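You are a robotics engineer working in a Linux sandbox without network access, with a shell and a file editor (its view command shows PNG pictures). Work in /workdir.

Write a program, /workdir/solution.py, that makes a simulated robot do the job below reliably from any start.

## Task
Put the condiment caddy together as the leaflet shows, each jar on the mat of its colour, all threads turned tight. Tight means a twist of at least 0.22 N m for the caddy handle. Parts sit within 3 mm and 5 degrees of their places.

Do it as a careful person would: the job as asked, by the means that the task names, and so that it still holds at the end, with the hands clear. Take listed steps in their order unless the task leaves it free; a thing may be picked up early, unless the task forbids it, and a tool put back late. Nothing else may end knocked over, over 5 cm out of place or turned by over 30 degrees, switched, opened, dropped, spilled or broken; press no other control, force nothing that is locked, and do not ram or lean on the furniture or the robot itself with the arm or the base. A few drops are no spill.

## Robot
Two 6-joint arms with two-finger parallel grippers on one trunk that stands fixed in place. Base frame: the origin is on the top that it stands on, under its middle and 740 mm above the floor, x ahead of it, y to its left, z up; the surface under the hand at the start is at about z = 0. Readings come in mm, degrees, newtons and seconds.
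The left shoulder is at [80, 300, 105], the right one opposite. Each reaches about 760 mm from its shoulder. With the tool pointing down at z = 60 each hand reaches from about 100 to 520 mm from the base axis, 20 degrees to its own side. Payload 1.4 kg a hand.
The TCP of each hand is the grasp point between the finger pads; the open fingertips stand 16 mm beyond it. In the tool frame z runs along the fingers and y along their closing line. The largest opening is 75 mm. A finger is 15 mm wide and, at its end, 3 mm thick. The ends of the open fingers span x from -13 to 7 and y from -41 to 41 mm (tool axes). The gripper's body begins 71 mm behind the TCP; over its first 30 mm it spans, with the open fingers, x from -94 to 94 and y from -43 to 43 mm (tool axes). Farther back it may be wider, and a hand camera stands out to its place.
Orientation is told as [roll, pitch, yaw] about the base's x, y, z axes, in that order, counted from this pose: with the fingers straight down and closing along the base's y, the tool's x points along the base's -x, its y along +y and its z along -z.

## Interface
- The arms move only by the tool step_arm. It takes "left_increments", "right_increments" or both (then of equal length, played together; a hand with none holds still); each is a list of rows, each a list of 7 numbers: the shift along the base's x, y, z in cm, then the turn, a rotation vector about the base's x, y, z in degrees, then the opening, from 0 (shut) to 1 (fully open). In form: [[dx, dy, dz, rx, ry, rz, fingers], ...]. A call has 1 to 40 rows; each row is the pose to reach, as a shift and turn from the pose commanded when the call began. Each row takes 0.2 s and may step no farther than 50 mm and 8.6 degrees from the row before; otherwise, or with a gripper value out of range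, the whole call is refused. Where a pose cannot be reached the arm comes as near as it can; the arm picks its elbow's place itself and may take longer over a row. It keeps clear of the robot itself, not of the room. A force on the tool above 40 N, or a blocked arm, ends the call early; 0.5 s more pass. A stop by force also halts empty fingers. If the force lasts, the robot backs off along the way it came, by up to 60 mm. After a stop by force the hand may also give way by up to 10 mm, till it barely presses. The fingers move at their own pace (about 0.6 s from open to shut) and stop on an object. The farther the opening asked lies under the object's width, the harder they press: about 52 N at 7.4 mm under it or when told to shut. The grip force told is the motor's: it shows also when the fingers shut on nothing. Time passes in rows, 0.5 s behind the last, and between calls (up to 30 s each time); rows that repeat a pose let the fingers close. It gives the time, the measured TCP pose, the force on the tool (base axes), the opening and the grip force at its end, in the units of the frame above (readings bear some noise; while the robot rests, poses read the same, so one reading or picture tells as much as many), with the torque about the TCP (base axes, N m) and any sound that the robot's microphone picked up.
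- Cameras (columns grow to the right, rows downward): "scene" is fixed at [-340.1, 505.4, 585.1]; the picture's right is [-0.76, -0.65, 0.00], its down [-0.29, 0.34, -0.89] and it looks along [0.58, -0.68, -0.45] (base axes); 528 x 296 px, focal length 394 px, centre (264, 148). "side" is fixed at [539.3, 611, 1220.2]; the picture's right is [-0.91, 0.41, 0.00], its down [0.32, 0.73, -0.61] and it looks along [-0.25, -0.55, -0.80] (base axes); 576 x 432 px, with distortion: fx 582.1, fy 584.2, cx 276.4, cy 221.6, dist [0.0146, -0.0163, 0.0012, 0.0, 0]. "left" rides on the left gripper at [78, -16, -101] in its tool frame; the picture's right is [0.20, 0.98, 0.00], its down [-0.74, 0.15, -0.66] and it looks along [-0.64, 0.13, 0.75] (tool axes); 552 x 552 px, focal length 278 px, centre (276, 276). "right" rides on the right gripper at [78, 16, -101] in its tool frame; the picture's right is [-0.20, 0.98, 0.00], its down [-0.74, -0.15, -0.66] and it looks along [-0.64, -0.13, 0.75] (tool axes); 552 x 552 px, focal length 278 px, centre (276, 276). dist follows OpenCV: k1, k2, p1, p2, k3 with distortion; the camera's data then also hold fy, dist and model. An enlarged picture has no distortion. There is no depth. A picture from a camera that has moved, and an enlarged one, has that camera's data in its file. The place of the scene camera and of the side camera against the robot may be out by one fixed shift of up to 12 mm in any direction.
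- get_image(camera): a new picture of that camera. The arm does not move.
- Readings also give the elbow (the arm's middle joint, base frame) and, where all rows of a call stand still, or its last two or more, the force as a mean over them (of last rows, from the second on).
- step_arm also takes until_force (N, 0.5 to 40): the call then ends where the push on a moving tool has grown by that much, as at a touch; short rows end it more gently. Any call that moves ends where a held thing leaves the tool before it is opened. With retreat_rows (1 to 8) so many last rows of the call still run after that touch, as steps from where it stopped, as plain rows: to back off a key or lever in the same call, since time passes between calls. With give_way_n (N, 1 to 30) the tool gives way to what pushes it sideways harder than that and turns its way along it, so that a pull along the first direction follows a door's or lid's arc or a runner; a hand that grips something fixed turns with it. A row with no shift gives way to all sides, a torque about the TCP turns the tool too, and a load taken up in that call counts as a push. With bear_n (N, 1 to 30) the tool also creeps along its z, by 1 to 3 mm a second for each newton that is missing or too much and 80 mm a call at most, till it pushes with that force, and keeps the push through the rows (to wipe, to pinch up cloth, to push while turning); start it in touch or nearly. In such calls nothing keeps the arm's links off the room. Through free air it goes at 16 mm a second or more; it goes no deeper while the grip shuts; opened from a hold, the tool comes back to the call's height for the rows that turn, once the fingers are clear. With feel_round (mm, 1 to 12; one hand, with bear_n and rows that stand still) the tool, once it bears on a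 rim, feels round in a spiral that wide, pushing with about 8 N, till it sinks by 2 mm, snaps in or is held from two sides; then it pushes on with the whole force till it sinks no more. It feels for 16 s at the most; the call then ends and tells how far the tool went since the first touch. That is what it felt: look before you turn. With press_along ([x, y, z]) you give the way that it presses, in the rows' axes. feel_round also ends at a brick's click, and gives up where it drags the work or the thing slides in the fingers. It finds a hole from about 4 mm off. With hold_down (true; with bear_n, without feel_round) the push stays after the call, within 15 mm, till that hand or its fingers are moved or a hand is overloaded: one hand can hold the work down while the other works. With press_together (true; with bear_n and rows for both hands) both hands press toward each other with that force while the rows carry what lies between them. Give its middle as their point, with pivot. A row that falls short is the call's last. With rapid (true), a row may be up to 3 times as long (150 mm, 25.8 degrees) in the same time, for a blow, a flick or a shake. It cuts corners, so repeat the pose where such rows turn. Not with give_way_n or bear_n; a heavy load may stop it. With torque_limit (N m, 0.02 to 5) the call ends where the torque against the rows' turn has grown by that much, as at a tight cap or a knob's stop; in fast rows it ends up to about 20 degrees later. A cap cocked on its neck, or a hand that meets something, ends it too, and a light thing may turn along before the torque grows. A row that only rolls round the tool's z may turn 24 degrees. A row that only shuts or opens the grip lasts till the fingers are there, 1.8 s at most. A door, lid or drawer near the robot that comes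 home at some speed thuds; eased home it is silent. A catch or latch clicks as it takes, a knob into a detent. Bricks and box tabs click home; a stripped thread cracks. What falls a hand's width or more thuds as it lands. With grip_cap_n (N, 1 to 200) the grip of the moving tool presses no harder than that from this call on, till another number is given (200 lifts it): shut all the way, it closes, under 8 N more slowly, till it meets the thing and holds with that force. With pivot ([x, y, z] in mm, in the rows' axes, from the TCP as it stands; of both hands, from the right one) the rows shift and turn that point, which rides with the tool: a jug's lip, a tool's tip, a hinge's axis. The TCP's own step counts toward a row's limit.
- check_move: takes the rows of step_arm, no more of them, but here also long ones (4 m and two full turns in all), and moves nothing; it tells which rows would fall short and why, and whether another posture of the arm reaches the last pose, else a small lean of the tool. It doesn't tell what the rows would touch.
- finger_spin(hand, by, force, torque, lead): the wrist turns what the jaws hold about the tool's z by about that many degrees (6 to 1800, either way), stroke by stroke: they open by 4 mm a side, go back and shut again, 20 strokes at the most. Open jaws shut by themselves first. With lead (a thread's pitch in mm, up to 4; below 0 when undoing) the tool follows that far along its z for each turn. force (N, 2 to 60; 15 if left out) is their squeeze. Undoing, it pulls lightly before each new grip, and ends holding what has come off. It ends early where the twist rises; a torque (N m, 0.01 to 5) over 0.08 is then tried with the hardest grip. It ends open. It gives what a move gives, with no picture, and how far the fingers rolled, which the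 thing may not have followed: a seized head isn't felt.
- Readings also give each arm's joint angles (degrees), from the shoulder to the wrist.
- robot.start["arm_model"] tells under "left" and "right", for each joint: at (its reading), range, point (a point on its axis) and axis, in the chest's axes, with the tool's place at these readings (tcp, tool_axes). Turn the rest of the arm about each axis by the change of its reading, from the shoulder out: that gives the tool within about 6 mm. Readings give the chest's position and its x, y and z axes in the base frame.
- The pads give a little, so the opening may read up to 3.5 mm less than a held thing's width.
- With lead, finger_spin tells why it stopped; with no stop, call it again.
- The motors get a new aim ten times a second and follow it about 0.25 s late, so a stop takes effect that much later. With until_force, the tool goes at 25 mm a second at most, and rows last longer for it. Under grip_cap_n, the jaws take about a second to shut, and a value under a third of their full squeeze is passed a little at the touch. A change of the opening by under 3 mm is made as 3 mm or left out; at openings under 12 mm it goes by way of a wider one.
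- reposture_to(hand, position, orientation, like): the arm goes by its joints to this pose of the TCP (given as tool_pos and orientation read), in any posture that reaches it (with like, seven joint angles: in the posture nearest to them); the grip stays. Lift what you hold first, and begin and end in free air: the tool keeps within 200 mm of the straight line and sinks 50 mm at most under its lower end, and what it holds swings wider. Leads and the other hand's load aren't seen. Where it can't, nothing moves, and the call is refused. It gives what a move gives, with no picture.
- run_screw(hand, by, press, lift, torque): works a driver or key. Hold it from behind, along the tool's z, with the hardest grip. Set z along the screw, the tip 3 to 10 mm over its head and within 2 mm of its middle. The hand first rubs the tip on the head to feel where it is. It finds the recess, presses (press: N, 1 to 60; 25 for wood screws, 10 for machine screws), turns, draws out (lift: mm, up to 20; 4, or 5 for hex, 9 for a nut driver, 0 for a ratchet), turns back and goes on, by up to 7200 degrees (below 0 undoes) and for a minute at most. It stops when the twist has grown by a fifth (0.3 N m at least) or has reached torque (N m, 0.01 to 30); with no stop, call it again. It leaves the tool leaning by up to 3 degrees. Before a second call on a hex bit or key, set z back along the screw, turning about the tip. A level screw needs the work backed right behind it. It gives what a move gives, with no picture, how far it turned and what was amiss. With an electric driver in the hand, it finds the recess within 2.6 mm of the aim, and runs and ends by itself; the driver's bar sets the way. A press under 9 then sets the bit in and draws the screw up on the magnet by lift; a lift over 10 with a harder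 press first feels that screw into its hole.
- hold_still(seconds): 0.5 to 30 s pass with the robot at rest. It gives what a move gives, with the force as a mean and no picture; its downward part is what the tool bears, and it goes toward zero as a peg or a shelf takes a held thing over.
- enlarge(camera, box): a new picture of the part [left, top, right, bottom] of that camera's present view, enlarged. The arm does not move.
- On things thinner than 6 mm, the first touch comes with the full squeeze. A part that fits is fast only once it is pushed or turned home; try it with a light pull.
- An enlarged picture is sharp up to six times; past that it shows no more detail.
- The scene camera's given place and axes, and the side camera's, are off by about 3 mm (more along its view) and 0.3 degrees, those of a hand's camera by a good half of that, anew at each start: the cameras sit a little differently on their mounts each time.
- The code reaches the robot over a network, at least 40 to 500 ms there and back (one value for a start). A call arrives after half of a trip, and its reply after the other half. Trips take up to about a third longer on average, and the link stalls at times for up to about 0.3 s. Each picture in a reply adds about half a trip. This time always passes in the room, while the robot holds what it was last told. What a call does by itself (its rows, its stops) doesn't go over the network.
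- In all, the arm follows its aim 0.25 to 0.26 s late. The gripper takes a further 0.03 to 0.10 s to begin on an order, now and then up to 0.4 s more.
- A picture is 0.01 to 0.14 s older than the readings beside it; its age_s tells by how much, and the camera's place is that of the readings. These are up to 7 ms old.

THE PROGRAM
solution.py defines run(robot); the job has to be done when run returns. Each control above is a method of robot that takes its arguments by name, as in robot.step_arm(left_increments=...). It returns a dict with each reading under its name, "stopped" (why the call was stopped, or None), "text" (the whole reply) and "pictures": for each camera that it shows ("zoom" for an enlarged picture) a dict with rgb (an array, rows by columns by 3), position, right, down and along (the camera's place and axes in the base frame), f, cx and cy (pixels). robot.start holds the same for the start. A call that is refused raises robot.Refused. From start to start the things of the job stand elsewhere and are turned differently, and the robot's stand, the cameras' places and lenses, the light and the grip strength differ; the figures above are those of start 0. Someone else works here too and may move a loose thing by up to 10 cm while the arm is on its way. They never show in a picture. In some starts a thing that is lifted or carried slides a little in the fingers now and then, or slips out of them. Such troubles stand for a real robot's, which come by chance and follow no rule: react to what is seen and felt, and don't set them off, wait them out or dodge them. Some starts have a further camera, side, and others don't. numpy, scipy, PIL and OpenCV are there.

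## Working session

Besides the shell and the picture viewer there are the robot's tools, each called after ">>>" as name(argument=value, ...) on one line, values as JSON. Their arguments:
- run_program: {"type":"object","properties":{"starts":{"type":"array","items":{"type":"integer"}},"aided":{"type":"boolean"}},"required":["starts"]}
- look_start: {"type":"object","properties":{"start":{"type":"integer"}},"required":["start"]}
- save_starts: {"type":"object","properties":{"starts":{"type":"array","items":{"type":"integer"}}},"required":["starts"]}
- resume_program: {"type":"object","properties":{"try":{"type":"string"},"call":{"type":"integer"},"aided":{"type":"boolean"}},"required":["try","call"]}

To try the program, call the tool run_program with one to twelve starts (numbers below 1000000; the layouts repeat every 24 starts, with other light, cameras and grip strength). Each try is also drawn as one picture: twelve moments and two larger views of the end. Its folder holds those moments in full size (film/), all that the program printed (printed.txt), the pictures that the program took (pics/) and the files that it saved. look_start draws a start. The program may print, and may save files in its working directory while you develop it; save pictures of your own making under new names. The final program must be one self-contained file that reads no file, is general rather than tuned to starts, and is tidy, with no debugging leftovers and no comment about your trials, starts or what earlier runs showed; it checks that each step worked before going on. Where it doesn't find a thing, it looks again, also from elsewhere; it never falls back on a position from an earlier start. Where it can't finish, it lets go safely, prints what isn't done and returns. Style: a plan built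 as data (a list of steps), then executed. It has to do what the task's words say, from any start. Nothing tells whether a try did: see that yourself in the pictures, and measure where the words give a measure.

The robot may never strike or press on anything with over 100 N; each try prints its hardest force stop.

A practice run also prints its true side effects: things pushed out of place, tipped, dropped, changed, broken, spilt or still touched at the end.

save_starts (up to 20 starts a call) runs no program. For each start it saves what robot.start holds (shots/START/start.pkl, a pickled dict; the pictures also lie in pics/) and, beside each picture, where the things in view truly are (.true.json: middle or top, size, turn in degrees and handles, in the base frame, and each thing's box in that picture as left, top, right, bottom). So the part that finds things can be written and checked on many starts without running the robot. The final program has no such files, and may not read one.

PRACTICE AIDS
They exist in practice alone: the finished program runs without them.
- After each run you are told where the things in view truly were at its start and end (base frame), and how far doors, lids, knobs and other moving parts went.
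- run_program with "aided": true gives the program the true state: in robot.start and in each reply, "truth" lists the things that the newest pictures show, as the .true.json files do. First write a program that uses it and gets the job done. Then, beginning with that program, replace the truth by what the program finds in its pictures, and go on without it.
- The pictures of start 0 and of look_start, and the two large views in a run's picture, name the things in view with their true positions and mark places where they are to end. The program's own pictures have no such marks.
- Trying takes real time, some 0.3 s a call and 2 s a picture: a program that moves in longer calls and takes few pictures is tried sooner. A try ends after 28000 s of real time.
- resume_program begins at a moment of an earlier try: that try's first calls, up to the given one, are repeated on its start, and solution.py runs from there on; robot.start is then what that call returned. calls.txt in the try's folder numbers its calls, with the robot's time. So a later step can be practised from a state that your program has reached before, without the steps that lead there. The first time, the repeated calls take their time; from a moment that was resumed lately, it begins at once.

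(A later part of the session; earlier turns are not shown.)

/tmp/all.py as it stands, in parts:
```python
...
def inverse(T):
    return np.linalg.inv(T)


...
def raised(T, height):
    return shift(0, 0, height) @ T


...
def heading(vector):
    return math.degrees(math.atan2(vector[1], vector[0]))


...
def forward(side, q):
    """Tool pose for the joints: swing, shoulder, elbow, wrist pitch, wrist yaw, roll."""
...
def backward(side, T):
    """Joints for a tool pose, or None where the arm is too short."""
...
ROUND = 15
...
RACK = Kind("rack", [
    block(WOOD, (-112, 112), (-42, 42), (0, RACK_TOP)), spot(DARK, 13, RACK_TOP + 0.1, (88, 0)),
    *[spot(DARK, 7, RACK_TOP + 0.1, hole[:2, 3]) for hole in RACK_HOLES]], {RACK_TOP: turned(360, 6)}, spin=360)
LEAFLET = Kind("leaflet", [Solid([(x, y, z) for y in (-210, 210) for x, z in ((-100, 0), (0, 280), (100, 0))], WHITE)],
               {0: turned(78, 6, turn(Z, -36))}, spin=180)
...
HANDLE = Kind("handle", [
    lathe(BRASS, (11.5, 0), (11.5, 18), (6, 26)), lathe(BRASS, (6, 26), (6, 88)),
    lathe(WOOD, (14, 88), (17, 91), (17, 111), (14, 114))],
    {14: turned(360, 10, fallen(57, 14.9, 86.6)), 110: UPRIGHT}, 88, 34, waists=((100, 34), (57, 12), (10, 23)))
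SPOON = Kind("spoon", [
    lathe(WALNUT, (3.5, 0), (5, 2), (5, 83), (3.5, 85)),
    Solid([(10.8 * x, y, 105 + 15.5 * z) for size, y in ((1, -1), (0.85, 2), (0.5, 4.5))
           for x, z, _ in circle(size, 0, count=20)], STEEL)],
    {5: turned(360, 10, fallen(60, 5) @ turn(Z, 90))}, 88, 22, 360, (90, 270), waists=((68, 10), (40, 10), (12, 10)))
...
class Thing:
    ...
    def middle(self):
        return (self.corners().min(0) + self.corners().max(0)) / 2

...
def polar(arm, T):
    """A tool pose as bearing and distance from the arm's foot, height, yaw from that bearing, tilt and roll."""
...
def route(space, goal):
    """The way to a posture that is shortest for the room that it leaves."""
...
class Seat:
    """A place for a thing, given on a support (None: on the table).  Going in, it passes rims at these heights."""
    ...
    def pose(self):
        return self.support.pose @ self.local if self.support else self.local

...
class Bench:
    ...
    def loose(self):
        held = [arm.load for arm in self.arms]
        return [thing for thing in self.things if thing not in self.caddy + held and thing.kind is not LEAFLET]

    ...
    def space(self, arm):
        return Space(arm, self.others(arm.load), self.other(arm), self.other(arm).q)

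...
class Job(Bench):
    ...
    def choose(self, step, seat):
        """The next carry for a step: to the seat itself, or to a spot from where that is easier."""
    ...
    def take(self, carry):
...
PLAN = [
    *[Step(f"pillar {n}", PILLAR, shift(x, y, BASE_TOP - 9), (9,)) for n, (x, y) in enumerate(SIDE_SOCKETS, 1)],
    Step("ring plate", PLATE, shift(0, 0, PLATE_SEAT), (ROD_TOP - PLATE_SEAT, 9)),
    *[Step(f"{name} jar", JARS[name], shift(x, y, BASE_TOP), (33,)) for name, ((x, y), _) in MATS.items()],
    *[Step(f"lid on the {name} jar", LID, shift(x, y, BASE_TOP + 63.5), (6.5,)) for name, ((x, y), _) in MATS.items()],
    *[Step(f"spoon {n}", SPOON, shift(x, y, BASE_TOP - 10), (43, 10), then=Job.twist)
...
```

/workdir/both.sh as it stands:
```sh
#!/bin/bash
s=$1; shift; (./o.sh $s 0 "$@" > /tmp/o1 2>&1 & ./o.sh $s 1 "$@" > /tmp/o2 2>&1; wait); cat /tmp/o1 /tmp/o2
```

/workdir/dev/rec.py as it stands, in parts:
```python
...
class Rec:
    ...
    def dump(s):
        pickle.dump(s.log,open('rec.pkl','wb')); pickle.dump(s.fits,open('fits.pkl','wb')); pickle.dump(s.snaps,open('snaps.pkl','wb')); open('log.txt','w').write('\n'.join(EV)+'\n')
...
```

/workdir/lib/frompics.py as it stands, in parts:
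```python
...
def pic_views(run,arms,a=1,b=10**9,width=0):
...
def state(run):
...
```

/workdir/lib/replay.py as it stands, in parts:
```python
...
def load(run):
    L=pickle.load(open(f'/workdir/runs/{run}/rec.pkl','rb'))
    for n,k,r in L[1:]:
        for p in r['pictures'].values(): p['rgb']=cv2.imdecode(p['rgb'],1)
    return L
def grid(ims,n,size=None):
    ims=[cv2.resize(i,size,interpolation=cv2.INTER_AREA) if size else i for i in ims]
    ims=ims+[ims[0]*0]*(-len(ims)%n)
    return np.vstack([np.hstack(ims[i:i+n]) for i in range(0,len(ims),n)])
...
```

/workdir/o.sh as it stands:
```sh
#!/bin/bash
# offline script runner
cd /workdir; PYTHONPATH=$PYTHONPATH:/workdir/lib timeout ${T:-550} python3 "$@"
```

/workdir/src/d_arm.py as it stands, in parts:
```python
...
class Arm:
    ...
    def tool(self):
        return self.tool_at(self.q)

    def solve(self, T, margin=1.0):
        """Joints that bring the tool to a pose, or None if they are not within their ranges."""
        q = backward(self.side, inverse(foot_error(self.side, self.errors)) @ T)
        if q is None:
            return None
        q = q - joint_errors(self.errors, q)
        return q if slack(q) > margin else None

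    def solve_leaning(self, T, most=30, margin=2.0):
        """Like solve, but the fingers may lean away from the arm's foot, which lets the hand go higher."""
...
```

>>> run_program(starts=[20,21,22,23,37,203,210,217])

```text
start 20: the program ran to its end; ended at 1343 s after 597 calls; force stops 0; side effects: none; picture: runs/037_start20/film.png
truly, at the start (base frame, mm): caddy base middle [264.0, 61.0, 42.0], turned -179.0 degrees; ring plate middle [493.0, 380.0, 12.0], turned -164.0 degrees; brass pillar middle [186.0, -70.0, 22.0], turned -163.0 degrees; condiment spoon middle [386.0, -148.0, 69.0], turned -85.0 degrees; chilli flake jar middle [361.0, -468.0, 35.0], turned -168.0 degrees; jar lid middle [485.0, -349.0, 15.0], turned -92.0 degrees; brass pillar middle [456.0, -78.0, 22.0], turned 36.0 degrees; condiment spoon middle [390.0, -190.0, 69.0], turned -85.0 degrees; sugar jar middle [232.0, 226.0, 35.0], turned -30.0 degrees; jar lid middle [181.0, 385.0, 15.0], turned 41.0 degrees; brass pillar middle [465.0, -13.0, 22.0], turned -162.0 degrees; condiment spoon middle [394.0, -232.0, 69.0], turned -85.0 degrees; fish sauce jar middle [268.0, 311.0, 35.0], turned -71.0 degrees; jar lid middle [165.0, 496.0, 15.0], turned -173.0 degrees; brass pillar middle [181.0, -256.0, 22.0], turned -59.0 degrees; condiment spoon middle [398.0, -274.0, 69.0], turned -85.0 degrees
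truly, at the end (base frame, mm): caddy base middle [264.0, 61.0, 42.0], turned -179.0 degrees; ring plate middle [264.0, 61.0, 59.0], turned -179.0 degrees; brass pillar middle [265.0, -21.0, 35.0], turned -148.0 degrees; condiment spoon middle [181.0, 142.0, 72.0], turned -180.0 degrees; chilli flake jar middle [306.0, 105.0, 57.0], turned -77.0 degrees; jar lid middle [220.0, 103.0, 100.0], turned -29.0 degrees; brass pillar middle [263.0, 142.0, 35.0], turned 82.0 degrees; condiment spoon middle [183.0, -22.0, 72.0], turned -179.0 degrees; sugar jar middle [220.0, 104.0, 57.0], turned -89.0 degrees; jar lid middle [307.0, 105.0, 100.0], turned -78.0 degrees; brass pillar middle [346.0, 61.0, 35.0], turned -131.0 degrees; condiment spoon middle [345.0, 144.0, 72.0], turned -74.0 degrees; fish sauce jar middle [219.0, 17.0, 57.0], turned -145.0 degrees; jar lid middle [308.0, 18.0, 100.0], turned 82.0 degrees; brass pillar middle [182.0, 59.0, 35.0], turned 31.0 degrees; condiment spoon middle [348.0, -21.0, 72.0], turned -179.0 degrees
handle: the right arm was stopped: stopped in row 6 (right hand): the held thing left the tool; the commanded pose is now the measured one; looking again
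handle: the fingers do not get round the handle; looking again
The caddy is put together.

start 21: the program ran to its end; ended at 1929 s after 653 calls; force stops 0; side effects: none; picture: runs/037_start21/film.png
truly, at the start (base frame, mm): caddy base middle [315.0, -45.0, 42.0], turned -90.0 degrees; ring plate middle [451.0, 273.0, 12.0], turned -174.0 degrees; brass pillar middle [458.0, -162.0, 22.0], turned 151.0 degrees; condiment spoon middle [394.0, -195.0, 69.0], turned -94.0 degrees; chilli flake jar middle [132.0, 27.0, 35.0], turned -12.0 degrees; jar lid middle [243.0, -355.0, 15.0], turned -38.0 degrees; brass pillar middle [397.0, -445.0, 22.0], turned 27.0 degrees; condiment spoon middle [393.0, -238.0, 69.0], turned -94.0 degrees; sugar jar middle [466.0, -30.0, 35.0], turned 108.0 degrees; jar lid middle [281.0, 268.0, 15.0], turned -29.0 degrees; brass pillar middle [178.0, -520.0, 22.0], turned -157.0 degrees; condiment spoon middle [384.0, -280.0, 69.0], turned -90.0 degrees; fish sauce jar middle [218.0, 144.0, 35.0], turned 147.0 degrees; jar lid middle [424.0, 444.0, 15.0], turned 36.0 degrees; brass pillar middle [256.0, -280.0, 22.0], turned -118.0 degrees; condiment spoon middle [383.0, -315.0, 69.0], turned -94.0 degrees
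truly, at the end (base frame, mm): caddy base middle [315.0, -45.0, 42.0], turned -90.0 degrees; ring plate middle [314.0, -46.0, 60.0], turned 180.0 degrees; brass pillar middle [316.0, 38.0, 35.0], turned -164.0 degrees; condiment spoon middle [397.0, -127.0, 72.0], turned -91.0 degrees; chilli flake jar middle [271.0, -3.0, 57.0], turned -13.0 degrees; jar lid middle [357.0, -91.0, 100.0], turned 7.0 degrees; brass pillar middle [232.0, -46.0, 35.0], turned 117.0 degrees; condiment spoon middle [233.0, -128.0, 72.0], turned -90.0 degrees; sugar jar middle [269.0, -90.0, 57.0], turned 137.0 degrees; jar lid middle [270.0, -91.0, 100.0], turned -90.0 degrees; brass pillar middle [314.0, -127.0, 35.0], turned -67.0 degrees; condiment spoon middle [384.0, -280.0, 69.0], turned -90.0 degrees; fish sauce jar middle [358.0, -90.0, 57.0], turned 102.0 degrees; jar lid middle [270.0, -3.0, 100.0], turned -39.0 degrees; brass pillar middle [397.0, -45.0, 35.0], turned -103.0 degrees; condiment spoon middle [383.0, -315.0, 69.0], turned -94.0 degrees
spoon 3: no hand could bring a spoon to its place; looking again
spoon 3: no hand could bring a spoon to its place; looking again
spoon 3: no hand could bring a spoon to its place; looking again
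spoon 3: no hand could bring a spoon to its place; looking again
spoon 3: no hand could bring a spoon to its place; looking again
spoon 3: no hand could bring a spoon to its place; looking again
spoon 3: no hand could bring a spoon to its place; looking again
spoon 3: no hand could bring a spoon to its place; looking again
spoon 3: no hand could bring a spoon to its place; looking again
spoon 3: no hand could bring a spoon to its place; looking again
Giving up: spoon 3 has been tried too often.  Not done: spoon 3, spoon 4, handle

start 22: the program ran to its end; ended at 790 s after 433 calls; force stops 0; side effects: caddy handle is still touched; picture: runs/037_start22/film.png
truly, at the start (base frame, mm): caddy base middle [335.0, 86.0, 42.0], turned 1.0 degrees; ring plate middle [479.0, 399.0, 12.0], turned -179.0 degrees; brass pillar middle [230.0, -293.0, 22.0], turned -159.0 degrees; condiment spoon middle [464.0, -70.0, 69.0], turned -88.0 degrees; chilli flake jar middle [112.0, -116.0, 35.0], turned 150.0 degrees; jar lid middle [341.0, -191.0, 15.0], turned -61.0 degrees; brass pillar middle [181.0, -303.0, 22.0], turned 108.0 degrees; condiment spoon middle [466.0, -112.0, 69.0], turned -88.0 degrees; sugar jar middle [193.0, 447.0, 35.0], turned -3.0 degrees; jar lid middle [265.0, 354.0, 15.0], turned -133.0 degrees; brass pillar middle [302.0, -293.0, 22.0], turned -124.0 degrees; condiment spoon middle [467.0, -154.0, 69.0], turned -88.0 degrees; fish sauce jar middle [404.0, 245.0, 35.0], turned -114.0 degrees; jar lid middle [244.0, 258.0, 15.0], turned 131.0 degrees; brass pillar middle [467.0, -20.0, 22.0], turned 61.0 degrees; condiment spoon middle [469.0, -196.0, 69.0], turned -88.0 degrees
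truly, at the end (base frame, mm): caddy base middle [335.0, 86.0, 42.0], turned 1.0 degrees; ring plate middle [334.0, 86.0, 60.0], turned 91.0 degrees; brass pillar middle [334.0, 169.0, 35.0], turned -69.0 degrees; condiment spoon middle [416.0, 169.0, 72.0], turned 0.0 degrees; chilli flake jar middle [290.0, 42.0, 57.0], turned -164.0 degrees; jar lid middle [379.0, 42.0, 100.0], turned -31.0 degrees; brass pillar middle [337.0, 3.0, 35.0], turned -161.0 degrees; condiment spoon middle [252.0, 167.0, 72.0], turned 1.0 degrees; sugar jar middle [378.0, 42.0, 57.0], turned -93.0 degrees; jar lid middle [290.0, 130.0, 100.0], turned -178.0 degrees; brass pillar middle [417.0, 88.0, 35.0], turned -78.0 degrees; condiment spoon middle [254.0, 3.0, 72.0], turned 1.0 degrees; fish sauce jar middle [379.0, 130.0, 57.0], turned -143.0 degrees; jar lid middle [378.0, 130.0, 100.0], turned 101.0 degrees; condiment spoon middle [418.0, 5.0, 72.0], turned 1.0 degrees; chilli vinegar jar middle [290.0, 130.0, 57.0], turned 76.0 degrees
handle: the left arm refused a move: row 1 steps farther than a row can; nothing moved; looking again
handle: the left arm refused a move: row 1 steps farther than a row can; nothing moved; looking again
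handle: the left arm refused a move: row 1 steps farther than a row can; nothing moved; looking again
handle: the left arm refused a move: row 1 steps farther than a row can; nothing moved; looking again
handle: the left arm refused a move: row 1 steps farther than a row can; nothing moved; looking again
handle: the left arm refused a move: row 1 steps farther than a row can; nothing moved; looking again
handle: the left arm refused a move: row 1 steps farther than a row can; nothing moved; looking again
handle: the left arm refused a move: row 1 steps farther than a row can; nothing moved; looking again
handle: the left arm refused a move: row 1 steps farther than a row can; nothing moved; looking again
handle: the left arm refused a move: row 1 steps farther than a row can; nothing moved; looking again
handle: the left arm refused a move: row 1 steps farther than a row can; nothing moved; looking again
handle: the left arm refused a move: row 1 steps farther than a row can; nothing moved; looking again
handle: the left arm refused a move: row 1 steps farther than a row can; nothing moved; looking again
handle: the left arm refused a move: row 1 steps farther than a row can; nothing moved; looking again
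handle: the left arm refused a move: row 1 steps farther than a row can; nothing moved; looking again
handle: the left arm refused a move: row 1 steps farther than a row can; nothing moved; looking again
handle: the left arm refused a move: row 1 steps farther than a row can; nothing moved; looking again
handle: the left arm refused a move: row 1 steps farther than a row can; nothing moved; looking again
handle: the left arm refused a move: row 1 steps farther than a row can; nothing moved; looking again
handle: the left arm refused a move: row 1 steps farther than a row can; nothing moved; looking again
Giving up: handle has been tried too often.  Not done: handle

start 23: the program ran to its end; ended at 1503 s after 685 calls; force stops 0; side effects: none; picture: runs/037_start23/film.png
truly, at the start (base frame, mm): caddy base middle [300.0, 254.0, 42.0], turned -89.0 degrees; ring plate middle [462.0, 622.0, 12.0], turned -129.0 degrees; brass pillar middle [444.0, 351.0, 22.0], turned 56.0 degrees; condiment spoon middle [386.0, 80.0, 69.0], turned -98.0 degrees; chilli flake jar middle [157.0, -172.0, 35.0], turned -107.0 degrees; jar lid middle [389.0, -256.0, 15.0], turned -114.0 degrees; brass pillar middle [437.0, -95.0, 22.0], turned 71.0 degrees; condiment spoon middle [380.0, 39.0, 69.0], turned -98.0 degrees; sugar jar middle [113.0, 614.0, 35.0], turned 91.0 degrees; jar lid middle [227.0, 709.0, 15.0], turned 95.0 degrees; brass pillar middle [414.0, -188.0, 22.0], turned 160.0 degrees; condiment spoon middle [374.0, -3.0, 69.0], turned -98.0 degrees; fish sauce jar middle [272.0, 484.0, 35.0], turned -141.0 degrees; jar lid middle [218.0, 611.0, 15.0], turned 124.0 degrees; brass pillar middle [487.0, 101.0, 22.0], turned 123.0 degrees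; condiment spoon middle [368.0, -44.0, 69.0], turned -98.0 degrees
truly, at the end (base frame, mm): caddy base middle [300.0, 254.0, 42.0], turned -89.0 degrees; ring plate middle [299.0, 253.0, 59.0], turned -179.0 degrees; brass pillar middle [302.0, 171.0, 35.0], turned 23.0 degrees; condiment spoon middle [384.0, 172.0, 72.0], turned -91.0 degrees; chilli flake jar middle [253.0, 296.0, 57.0], turned -34.0 degrees; jar lid middle [255.0, 207.0, 100.0], turned -31.0 degrees; condiment spoon middle [219.0, 170.0, 72.0], turned -89.0 degrees; sugar jar middle [256.0, 207.0, 57.0], turned -13.0 degrees; jar lid middle [254.0, 296.0, 100.0], turned 35.0 degrees; brass pillar middle [298.0, 336.0, 35.0], turned -96.0 degrees; condiment spoon middle [217.0, 335.0, 72.0], turned -91.0 degrees; fish sauce jar middle [343.0, 209.0, 57.0], turned 158.0 degrees; jar lid middle [343.0, 210.0, 100.0], turned 49.0 degrees; brass pillar middle [383.0, 255.0, 35.0], turned -132.0 degrees; condiment spoon middle [381.0, 336.0, 72.0], turned -90.0 degrees; chilli vinegar jar middle [342.0, 297.0, 57.0], turned -154.0 degrees
lid on the white jar: the lid is not where it should be; looking again
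handle: the handle's thread does not catch; looking again
The caddy is put together.

start 37: the program ran to its end; ended at 13 s after 4 calls; force stops 0; side effects: none; picture: runs/037_start37/film.png
truly, at the start (base frame, mm): caddy base middle [347.0, -8.0, 42.0], turned -161.0 degrees; ring plate middle [452.0, 265.0, 12.0], turned -24.0 degrees; brass pillar middle [440.0, -162.0, 22.0], turned 28.0 degrees; condiment spoon middle [403.0, -311.0, 69.0], turned -91.0 degrees; chilli flake jar middle [108.0, -180.0, 35.0], turned -89.0 degrees; jar lid middle [91.0, -502.0, 15.0], turned 117.0 degrees; brass pillar middle [291.0, -284.0, 22.0], turned -117.0 degrees; condiment spoon middle [404.0, -359.0, 69.0], turned -90.0 degrees; sugar jar middle [85.0, -47.0, 35.0], turned 84.0 degrees; jar lid middle [229.0, 184.0, 15.0], turned -77.0 degrees; brass pillar middle [444.0, -277.0, 22.0], turned 49.0 degrees; condiment spoon middle [404.0, -401.0, 69.0], turned -90.0 degrees; fish sauce jar middle [130.0, 146.0, 35.0], turned 171.0 degrees; jar lid middle [262.0, 319.0, 15.0], turned 149.0 degrees; brass pillar middle [362.0, -261.0, 22.0], turned 58.0 degrees; condiment spoon middle [407.0, -441.0, 69.0], turned -90.0 degrees
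truly, at the end (base frame, mm): caddy base middle [347.0, -8.0, 42.0], turned -161.0 degrees; ring plate middle [452.0, 265.0, 12.0], turned -24.0 degrees; brass pillar middle [440.0, -162.0, 22.0], turned 28.0 degrees; condiment spoon middle [433.0, -297.0, 109.0], turned -165.0 degrees; chilli flake jar middle [108.0, -180.0, 35.0], turned -89.0 degrees; jar lid middle [91.0, -502.0, 15.0], turned 117.0 degrees; brass pillar middle [291.0, -284.0, 22.0], turned -117.0 degrees; condiment spoon middle [416.0, -334.0, 100.0], turned -119.0 degrees; sugar jar middle [85.0, -47.0, 35.0], turned 84.0 degrees; jar lid middle [229.0, 184.0, 15.0], turned -77.0 degrees; brass pillar middle [445.0, -274.0, 22.0], turned 49.0 degrees; condiment spoon middle [413.0, -376.0, 91.0], turned -120.0 degrees; fish sauce jar middle [130.0, 146.0, 35.0], turned 171.0 degrees; jar lid middle [262.0, 319.0, 15.0], turned 149.0 degrees; brass pillar middle [362.0, -261.0, 22.0], turned 58.0 degrees; condiment spoon middle [396.0, -414.0, 82.0], turned -119.0 degrees
Giving up: the right arm was stopped: stopped in row 9 (right hand): the held thing left the tool; the commanded pose is now the measured one.  Not done: pillar 1, pillar 2, pillar 3, pillar 4, ring plate, green jar, brown jar, red jar, white jar, lid on the green jar, lid on the brown jar, lid on the red jar, lid on the white jar, spoon 1, spoon 2, spoon 3, spoon 4, handle

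start 203: the program ran to its end; ended at 1005 s after 518 calls; force stops 0; side effects: none; picture: runs/037_start203/film.png
truly, at the start (base frame, mm): caddy base middle [249.0, -273.0, 42.0], turned 84.0 degrees; ring plate middle [414.0, 120.0, 12.0], turned -92.0 degrees; brass pillar middle [164.0, -414.0, 22.0], turned 76.0 degrees; condiment spoon middle [379.0, -453.0, 69.0], turned -84.0 degrees; chilli flake jar middle [467.0, -508.0, 35.0], turned -94.0 degrees; jar lid middle [460.0, -414.0, 15.0], turned -90.0 degrees; brass pillar middle [407.0, -353.0, 22.0], turned 134.0 degrees; condiment spoon middle [384.0, -494.0, 69.0], turned -84.0 degrees; sugar jar middle [436.0, -143.0, 35.0], turned -128.0 degrees; jar lid middle [146.0, 84.0, 15.0], turned 47.0 degrees; brass pillar middle [285.0, -644.0, 22.0], turned -159.0 degrees; condiment spoon middle [388.0, -536.0, 69.0], turned -84.0 degrees; fish sauce jar middle [177.0, 194.0, 35.0], turned -12.0 degrees; jar lid middle [236.0, -60.0, 15.0], turned 150.0 degrees; brass pillar middle [449.0, -644.0, 22.0], turned 5.0 degrees; condiment spoon middle [392.0, -578.0, 69.0], turned -84.0 degrees
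truly, at the end (base frame, mm): caddy base middle [249.0, -273.0, 42.0], turned 84.0 degrees; ring plate middle [248.0, -272.0, 59.0], turned -96.0 degrees; brass pillar middle [258.0, -191.0, 35.0], turned 174.0 degrees; condiment spoon middle [176.0, -182.0, 72.0], turned 84.0 degrees; chilli flake jar middle [287.0, -320.0, 57.0], turned -39.0 degrees; jar lid middle [296.0, -231.0, 100.0], turned 24.0 degrees; brass pillar middle [168.0, -264.0, 35.0], turned 129.0 degrees; condiment spoon middle [159.0, -346.0, 72.0], turned -177.0 degrees; sugar jar middle [296.0, -232.0, 57.0], turned -121.0 degrees; jar lid middle [200.0, -310.0, 100.0], turned -35.0 degrees; brass pillar middle [331.0, -281.0, 35.0], turned -90.0 degrees; condiment spoon middle [322.0, -363.0, 72.0], turned 82.0 degrees; fish sauce jar middle [209.0, -223.0, 57.0], turned -80.0 degrees; jar lid middle [208.0, -223.0, 100.0], turned 114.0 degrees; brass pillar middle [241.0, -354.0, 35.0], turned -16.0 degrees; condiment spoon middle [339.0, -199.0, 72.0], turned 83.0 degrees
The caddy is put together.

start 210: the program ran to its end; ended at 1272 s after 579 calls; force stops 0; side effects: none; picture: runs/037_start210/film.png
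truly, at the start (base frame, mm): caddy base middle [291.0, 222.0, 42.0], turned -86.0 degrees; ring plate middle [420.0, 502.0, 12.0], turned -89.0 degrees; brass pillar middle [270.0, 53.0, 22.0], turned -125.0 degrees; condiment spoon middle [354.0, 30.0, 69.0], turned -90.0 degrees; chilli flake jar middle [45.0, 144.0, 35.0], turned -71.0 degrees; jar lid middle [221.0, -259.0, 15.0], turned -42.0 degrees; brass pillar middle [270.0, -169.0, 22.0], turned 100.0 degrees; condiment spoon middle [354.0, -12.0, 69.0], turned -90.0 degrees; sugar jar middle [130.0, 460.0, 35.0], turned 173.0 degrees; jar lid middle [265.0, 528.0, 15.0], turned 88.0 degrees; brass pillar middle [130.0, 202.0, 22.0], turned 5.0 degrees; condiment spoon middle [354.0, -54.0, 69.0], turned -90.0 degrees; fish sauce jar middle [5.0, 570.0, 35.0], turned -114.0 degrees; jar lid middle [285.0, 707.0, 15.0], turned -129.0 degrees; brass pillar middle [398.0, 18.0, 22.0], turned 86.0 degrees; condiment spoon middle [354.0, -96.0, 69.0], turned -90.0 degrees
truly, at the end (base frame, mm): caddy base middle [291.0, 222.0, 42.0], turned -86.0 degrees; ring plate middle [290.0, 222.0, 59.0], turned -176.0 degrees; brass pillar middle [210.0, 217.0, 35.0], turned -121.0 degrees; condiment spoon middle [378.0, 145.0, 72.0], turned -87.0 degrees; chilli flake jar middle [242.0, 262.0, 57.0], turned -22.0 degrees; jar lid middle [250.0, 174.0, 100.0], turned 37.0 degrees; brass pillar middle [285.0, 303.0, 35.0], turned -152.0 degrees; condiment spoon middle [367.0, 309.0, 72.0], turned -85.0 degrees; sugar jar middle [251.0, 175.0, 57.0], turned 72.0 degrees; jar lid middle [330.0, 268.0, 100.0], turned 32.0 degrees; brass pillar middle [296.0, 141.0, 35.0], turned -21.0 degrees; condiment spoon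 middle [204.0, 297.0, 72.0], turned -85.0 degrees; fish sauce jar middle [337.0, 180.0, 57.0], turned 114.0 degrees; jar lid middle [337.0, 179.0, 100.0], turned 145.0 degrees; brass pillar middle [373.0, 228.0, 35.0], turned 75.0 degrees; condiment spoon middle [215.0, 134.0, 72.0], turned -85.0 degrees
The caddy is put together.

start 217: the program ran to its end; ended at 1047 s after 503 calls; force stops 0; side effects: none; picture: runs/037_start217/film.png
truly, at the start (base frame, mm): caddy base middle [370.0, -55.0, 42.0], turned 76.0 degrees; ring plate middle [393.0, 389.0, 12.0], turned 3.0 degrees; brass pillar middle [242.0, -227.0, 22.0], turned 155.0 degrees; condiment spoon middle [404.0, -220.0, 69.0], turned -90.0 degrees; chilli flake jar middle [485.0, -423.0, 35.0], turned -65.0 degrees; jar lid middle [115.0, -140.0, 15.0], turned -85.0 degrees; brass pillar middle [165.0, -255.0, 22.0], turned -97.0 degrees; condiment spoon middle [404.0, -262.0, 69.0], turned -90.0 degrees; sugar jar middle [286.0, 178.0, 35.0], turned -146.0 degrees; jar lid middle [128.0, 126.0, 15.0], turned -72.0 degrees; brass pillar middle [321.0, -474.0, 22.0], turned -140.0 degrees; condiment spoon middle [404.0, -304.0, 69.0], turned -90.0 degrees; fish sauce jar middle [122.0, 21.0, 35.0], turned 46.0 degrees; jar lid middle [420.0, 143.0, 15.0], turned -154.0 degrees; brass pillar middle [463.0, -244.0, 22.0], turned 107.0 degrees; condiment spoon middle [404.0, -346.0, 69.0], turned -90.0 degrees
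truly, at the end (base frame, mm): caddy base middle [370.0, -55.0, 42.0], turned 76.0 degrees; ring plate middle [370.0, -55.0, 59.0], turned -104.0 degrees; brass pillar middle [290.0, -35.0, 35.0], turned -174.0 degrees; condiment spoon middle [430.0, -154.0, 72.0], turned 77.0 degrees; chilli flake jar middle [401.0, -108.0, 57.0], turned -35.0 degrees; jar lid middle [423.0, -24.0, 100.0], turned -97.0 degrees; brass pillar middle [450.0, -75.0, 35.0], turned -52.0 degrees; condiment spoon middle [270.0, -114.0, 72.0], turned 74.0 degrees; sugar jar middle [423.0, -23.0, 57.0], turned -161.0 degrees; jar lid middle [401.0, -109.0, 100.0], turned -132.0 degrees; brass pillar middle [390.0, 25.0, 35.0], turned -65.0 degrees; condiment spoon middle [311.0, 44.0, 72.0], turned 76.0 degrees; fish sauce jar middle [338.0, 0.0, 57.0], turned 77.0 degrees; jar lid middle [338.0, -1.0, 100.0], turned -169.0 degrees; brass pillar middle [350.0, -134.0, 35.0], turned 139.0 degrees; condiment spoon middle [471.0, 4.0, 72.0], turned 76.0 degrees
The caddy is put together.
```

View /workdir/runs/037_start22/film.png

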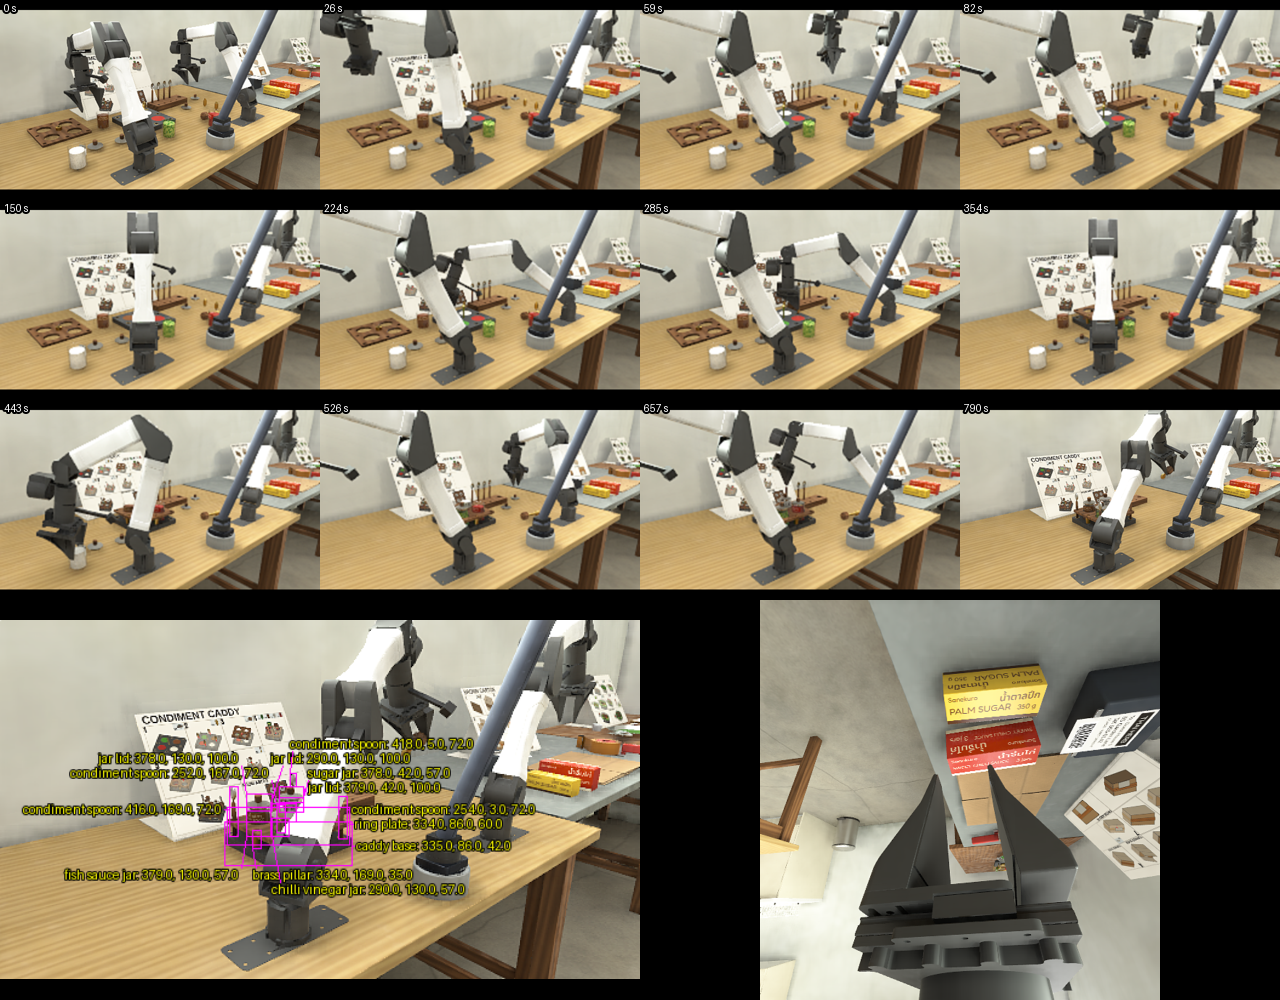

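View /workdir/runs/037_start21/film.png

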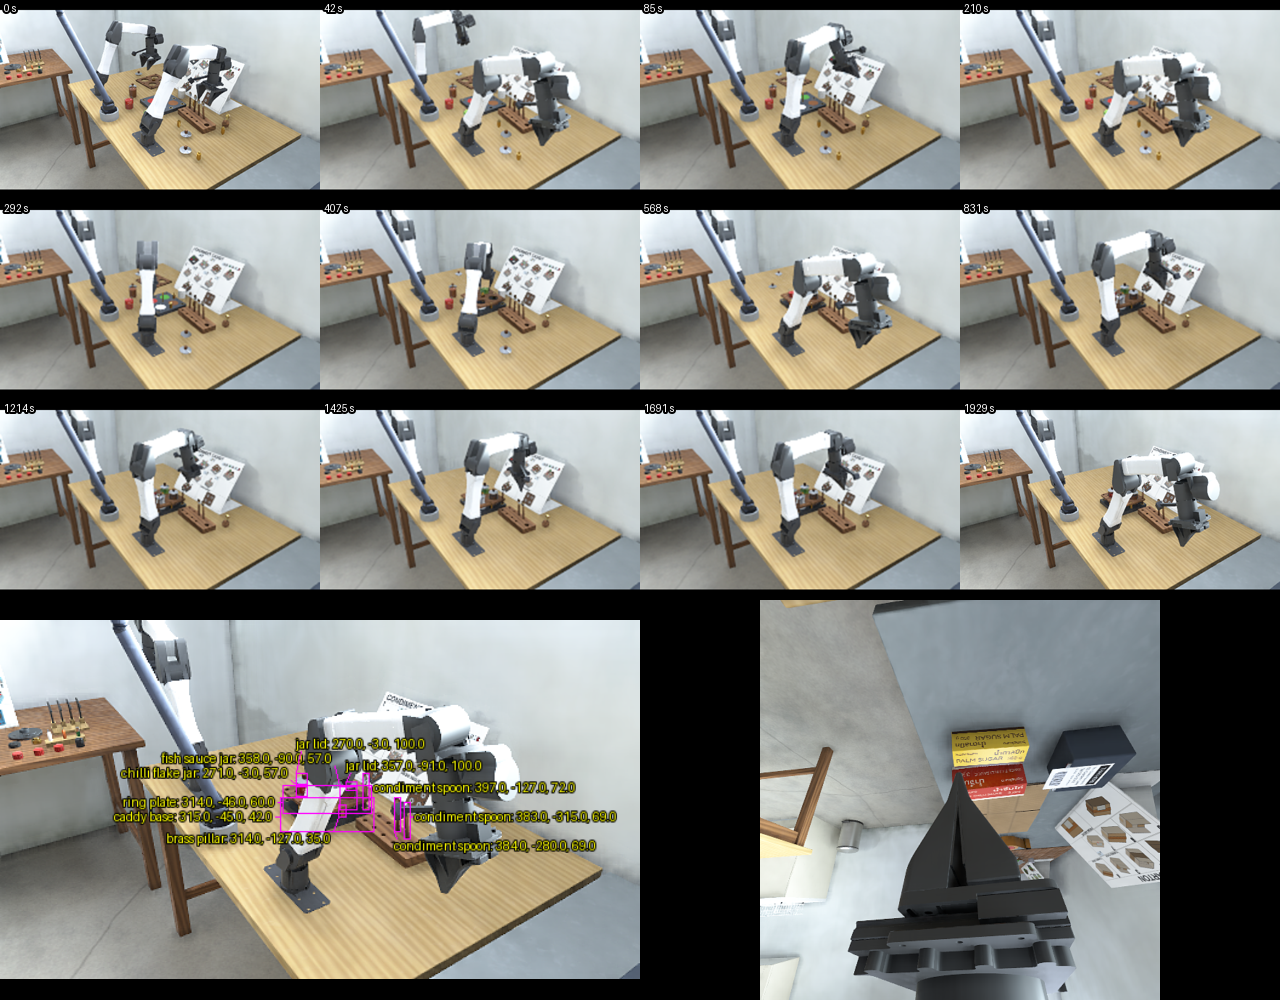

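```bash
cd /workdir; tail -32 runs/037_start22/calls.txt | awk '{printf "%s %s %s | ",$1,$2,$4}'; ls runs/037_start22/pics | sort -n | tail -6; ls runs/037_start37/film
```

```text
379 703.5 step_arm | 380 703.6 get_image | 381 705.4 step_arm | 382 707.4 step_arm | 383 707.4 get_image | 384 708.6 step_arm | 385 709.8 step_arm | 386 711.6 step_arm | 387 711.6 get_image | 388 716.4 step_arm | 389 716.4 get_image | 390 718.5 step_arm | 391 718.6 get_image | 392 720.3 step_arm | 393 721.3 step_arm | 394 722.8 step_arm | 395 725.4 step_arm | 396 727.4 step_arm | 397 728.6 step_arm | 398 730.6 step_arm | 399 730.6 get_image | 400 766.6 step_arm | 401 774.2 step_arm | 402 774.2 get_image | 403 776.0 step_arm | 404 778.2 step_arm | 405 778.2 get_image | 406 779.4 step_arm | 407 780.5 step_arm | 408 782.3 step_arm | 409 782.4 get_image | 410 787.6 step_arm | 443_left.json
443_left.png
446_left.json
446_left.png
450_left.json
450_left.png
00_0s.png
01_0s.png
02_7s.png
03_7s.png
04_7s.png
05_7s.png
06_13s.png
07_13s.png
08_13s.png
09_13s.png
10_13s.png
11_13s.png
```

```bash
cd /workdir && cat > lib/t37.py <<'E'
from frompics import *
if sys.argv[1]=='0':
    run='037_start22'; j=state(run); B=j.caddy[0].pose
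    V=pic_views(run,j.arms,425,10**9,34)
    for v in V: print(v.n,v.arm.name,v.tool[:3,3],polar(v.arm,v.tool),v.q)
    for st in PLAN[:-1]:
        t=[x for x in j.loose() if x.kind is st.kind][0]; t.pose=B@st.seat; j.caddy.append(t)
    print([(t.kind.name,t.middle(),t.pose[:3,2]) for t in j.loose()])
    pickle.dump([(x.kind.name,x.pose) for x in j.things],open('/workdir/cases/h22.st','wb'))
    cv2.imwrite('/workdir/pics/m2.png',grid([cv2.resize(v.rgb,(400,400)) for v in V[-4:]],4)[:,:,::-1])
else:
    run='037_start21'; j=state(run); B=j.caddy[0].pose
    N=sorted(int(f.split('/')[-1].split('_')[0]) for f in glob.glob(f'/workdir/runs/{run}/pics/*.png'))
    print([(t.kind.name,t.middle(),t.pose[:3,2],heading(t.pose[:3,0])) for t in j.loose() if t.kind is SPOON])
    V=pic_views(run,j.arms,N[-8],N[-1]); cv2.imwrite('/workdir/pics/m3.png',grid([cv2.resize(v.rgb,(400,400)) for v in V[-4:]],4)[:,:,::-1])
E
T=300 ./both.sh lib/t37.py; python3 -c "
import cv2,numpy as np
cv2.imwrite('/workdir/pics/m1.png',np.vstack([cv2.imread('/workdir/pics/m%d.png'%i) for i in (2,3)]))"
```

```text
037_start22 [('leafl', 0.41), ('ring ', 0.72), ('rack', 0.63), ('spoon', 0.63), ('spoon', 0.62), ('spoon', 0.61), ('spoon', 0.6), ('handl', 0.69), ('lid', 0.75), ('lid', 0.75), ('lid', 0.75), ('lid', 0.75), ('green', 0.5), ('brown', 0.44), ('red j', 0.52), ('white', 0.61), ('pilla', 0.75), ('pilla', 0.68), ('pilla', 0.62), ('pilla', 0.6)]
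426 right [ 465.6 -152.3  144. ] [ 20.  431.7 144.  -17.8  10.3  -0.2] [19.2 37.8 48.1 81.3  1.5 17.2]
428 right [253.3  -0.4 185.5] [ 57.2 356.6 185.5   4.1  10.6   0.3] [57.7 19.6 65.6 81.1 -3.1 -2.9]
430 right [252.2   2.1 169.8] [ 57.5 358.  169.8   3.2  10.8   0.2] [58.1 18.5 70.8 76.7 -2.8 -2.1]
439 right [252.3  -0.3 178. ] [ 57.3 356.1 178.   33.8  11.2  -0.3] [ 58.9  18.1  69.3  79.6  -7.8 -31.2]
443 left [ 180.5 -137.    79.3] [-74.6 453.4  79.3 -15.5  44.8   0.1] [-73.9  10.8 110.    9.4  12.6  13.1]
446 left [ 184.2 -141.1   18.4] [-74.3 458.3  18.4 -16.1  45.    0.1] [-73.6  17.2 117.   -4.2  13.   13.5]
450 left [ 182.6 -131.8   36.9] [-74.1 448.9  36.9 -15.3  42.6  -0.4] [-73.7  14.6 114.4   3.6  12.3  13. ]
[('rack', array([ 442.4, -161.3,   14.2]), array([-0., -0.,  1.])), ('handle', array([ 182.8, -187. ,   17.1]), array([0. , 1. , 0.1]))]
037_start21 [('leafl', 0.45), ('ring ', 0.68), ('rack', 0.66), ('spoon', 0.61), ('spoon', 0.6), ('spoon', 0.59), ('spoon', 0.56), ('handl', 0.69), ('lid', 0.75), ('lid', 0.75), ('lid', 0.75), ('lid', 0.75), ('green', 0.5), ('brown', 0.47), ('red j', 0.47), ('white', 0.54), ('pilla', 0.75), ('pilla', 0.7), ('pilla', 0.66), ('pilla', 0.63)]
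[('spoon', array([ 393.2, -195.1,   68.6]), array([-0., -0.,  1.]), -93.82131730009728), ('spoon', array([ 390.9, -236.5,   68.3]), array([-0.,  0.,  1.]), -93.82298851820593), ('spoon', array([ 382.6, -312.2,   67.7]), array([-0.1,  0.1,  1. ]), -93.9939876142833), ('spoon', array([ 384. , -280.6,   67.8]), array([-0.1, -0. ,  1. ]), -93.73530020947011)]
```

View /workdir/pics/m1.png

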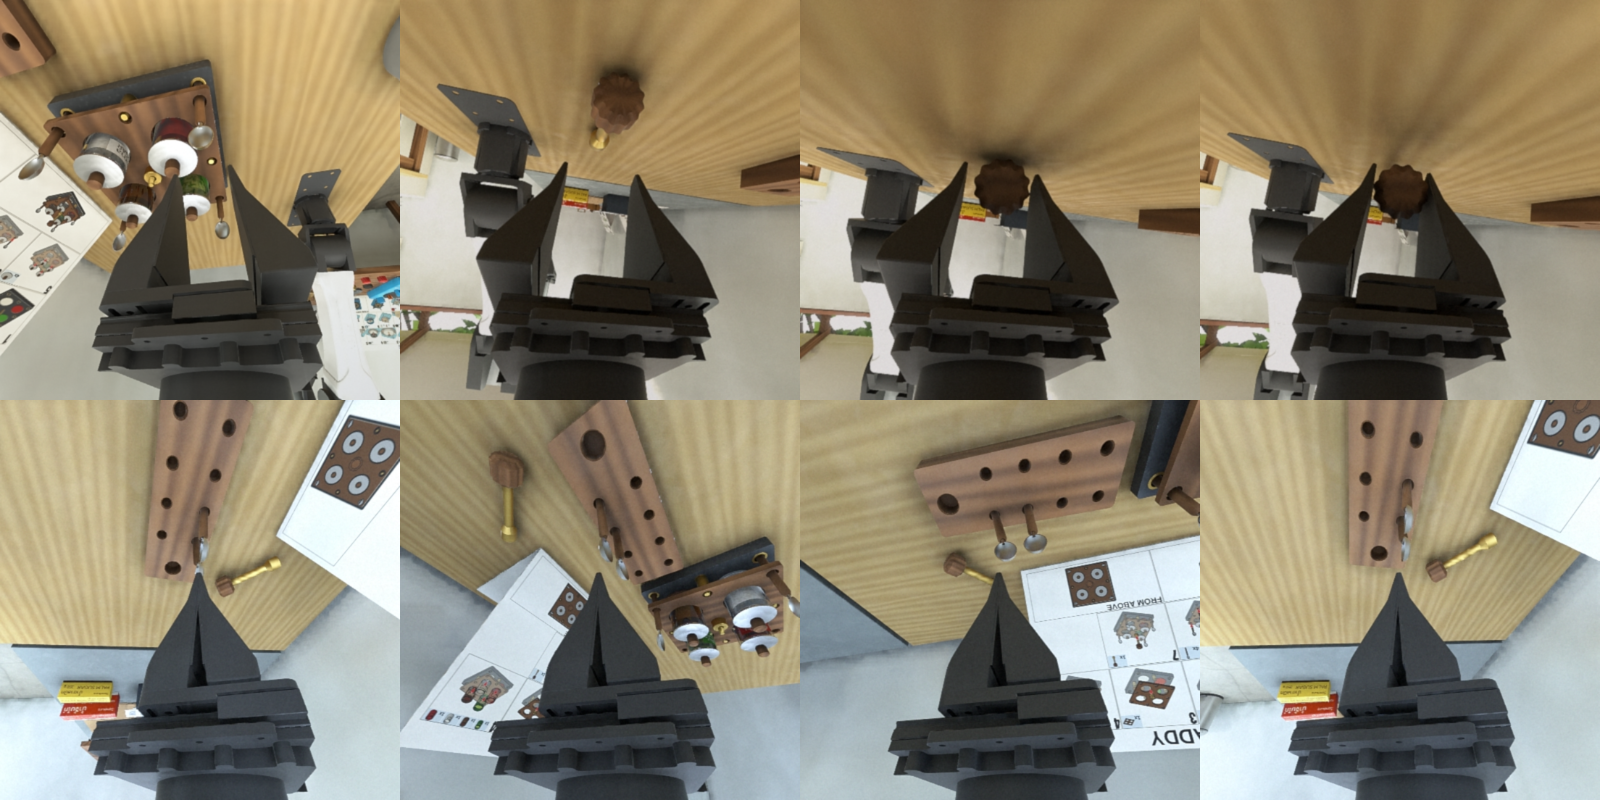

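```bash
cd /workdir && cat > lib/t22.py <<'E'
from frompics import *
run='037_start22'; j=state(run); j.things=[Thing(KINDS[k],p) for k,p in pickle.load(open('/workdir/cases/h22.st','rb'))]
j.caddy=[t for t in j.things if t.kind not in (RACK,HANDLE,LEAFLET)]; j.area=np.array([[-90.,-470],[740,780]])
step=PLAN[-1]; seat=Seat(j.caddy[0],step.seat,step.rims,ROUND,True)
c=j.choose(step,seat); a=c.arm; tk=c.take@inverse(c.hold); pt=c.seat.pose@inverse(c.hold); print(a.name,c.cost,polar(a,tk),polar(a,pt),c.seat.pose[:3,3])
a.q=a.solve(raised(tk,24)); a.load=c.thing; a.hold=c.hold; a.opening=a.width=34
goal=a.solve_leaning(raised(pt,24)); R=route(j.space(a),goal)
for q in R: T=forward(a.side,q); print(q,T[:3,3],np.abs(backward(a.side,T)-q).max().round(1))
E
T=200 ./o.sh lib/t22.py; python3 - <<'E'
import cv2,glob
F=sorted(glob.glob('/workdir/runs/037_start22/film/*')); print(F)
im=cv2.imread(F[11]); cv2.imwrite('/workdir/pics/m1.png',cv2.resize(im,None,fx=2.5,fy=2.5,interpolation=cv2.INTER_CUBIC))
E
tail -3 runs/037_start22/calls.txt
```

```text
left 8.221074832911803 [-74.4 455.3  20.3 -16.   45.   -0. ] [-72.4 501.5 105.8 117.3 -41.5  -0. ] [ 210. -180.    0.]
[-73.6  12.4 112.1   5.6  13.1  13.5] [ 165.4 -155.8   87.1] 0.0
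[-73.6  11.1 109.3   9.8  13.1  13.5] [ 165.6 -155.7  105.5] 0.0
[-73.5  10.1 106.2  13.9  13.1  13.5] [ 165.8 -155.6  124. ] 0.0
[-73.5   9.3 102.8  18.   13.1  13.6] [ 166.  -155.4  142.4] 0.0
[-73.5   8.9  99.2  22.2  13.2  13.6] [ 166.2 -155.3  160.8] 0.0
[-73.4   8.7  95.2  26.3  13.2  13.6] [ 166.4 -155.1  179.2] 0.0
[-73.4   8.8  90.8  30.5  13.2  13.6] [ 166.5 -155.   197.6] 0.0
[-73.4   9.3  86.1  34.8  13.2  13.6] [ 166.7 -154.8  216.1] 0.0
[-73.3  10.   81.   39.2  13.3  13.7] [ 166.9 -154.7  234.5] 0.0
[-75.6  16.   70.4  48.9   4.5   5.5] [ 168.5 -158.8  232.7] 0.0
[-76.9  24.4  55.9  61.2  -1.7  -3.4] [ 170.3 -162.7  230.3] 0.0
[-77.2  37.7  32.   78.8  -5.5 -12.7] [ 172.3 -166.2  227.9] 0.0
[-76.9  35.6  36.   75.9  -7.3 -22.1] [ 174.3 -168.6  228.4] 0.0
[-75.8  37.1  33.4  77.8  -6.8 -31.2] [ 176.6 -171.2  228.4] 0.0
[-74.2  36.   35.8  76.4  -4.5 -39.7] [ 179.  -173.5  228.8] 0.0
[-72.1  36.6  35.2  77.2  -0.7 -47.6] [ 181.5 -175.8  228.9] 0.0
[-69.8  38.6  32.5  79.5   4.3 -54.9] [ 184.1 -178.   228.8] 0.0
[-67.4  41.7  28.   83.1  10.1 -61.9] [ 186.7 -180.   228.4] 0.0
[-65.   39.6  34.4  79.7  16.5 -68.8] [ 189.1 -181.6  228.4] 0.0
[-62.7  42.4  31.8  82.8  23.3 -75.9] [ 191.5 -183.2  227.7] 0.0
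[-60.6  43.7  32.3  84.1  30.1 -84. ] [ 193.6 -184.7  227.2] 0.0
[-59.   43.1  36.8  83.2  36.5 -93.5] [ 195.5 -186.1  227. ] 0.0
[ -57.9   38.4   48.1   76.4   41.8 -105.3] [ 197.2 -187.7  227.9] 0.0
[ -58.    37.    54.3   71.6   41.8 -105.4] [ 197.1 -187.8  211.9] 0.0
[ -58.    36.1   59.5   67.3   41.8 -105.4] [ 196.9 -187.9  195.8] 0.0
[ -58.    35.6   63.9   63.3   41.8 -105.4] [ 196.8 -188.1  179.8] 0.0
[ -58.    35.4   67.9   59.5   41.8 -105.5] [ 196.7 -188.2  163.8] 0.0
[ -58.1   35.5   71.4   55.9   41.8 -105.5] [ 196.6 -188.4  147.8] 0.0
['/workdir/runs/037_start22/film/00_0s.png', '/workdir/runs/037_start22/film/01_26s.png', '/workdir/runs/037_start22/film/02_59s.png', '/workdir/runs/037_start22/film/03_82s.png', '/workdir/runs/037_start22/film/04_150s.png', '/workdir/runs/037_start22/film/05_224s.png', '/workdir/runs/037_start22/film/06_285s.png', '/workdir/runs/037_start22/film/07_354s.png', '/workdir/runs/037_start22/film/08_443s.png', '/workdir/runs/037_start22/film/09_526s.png', '/workdir/runs/037_start22/film/10_657s.png', '/workdir/runs/037_start22/film/11_790s.png']
408 782.3 s step_arm
409 782.4 s get_image
410 787.6 s step_arm
```

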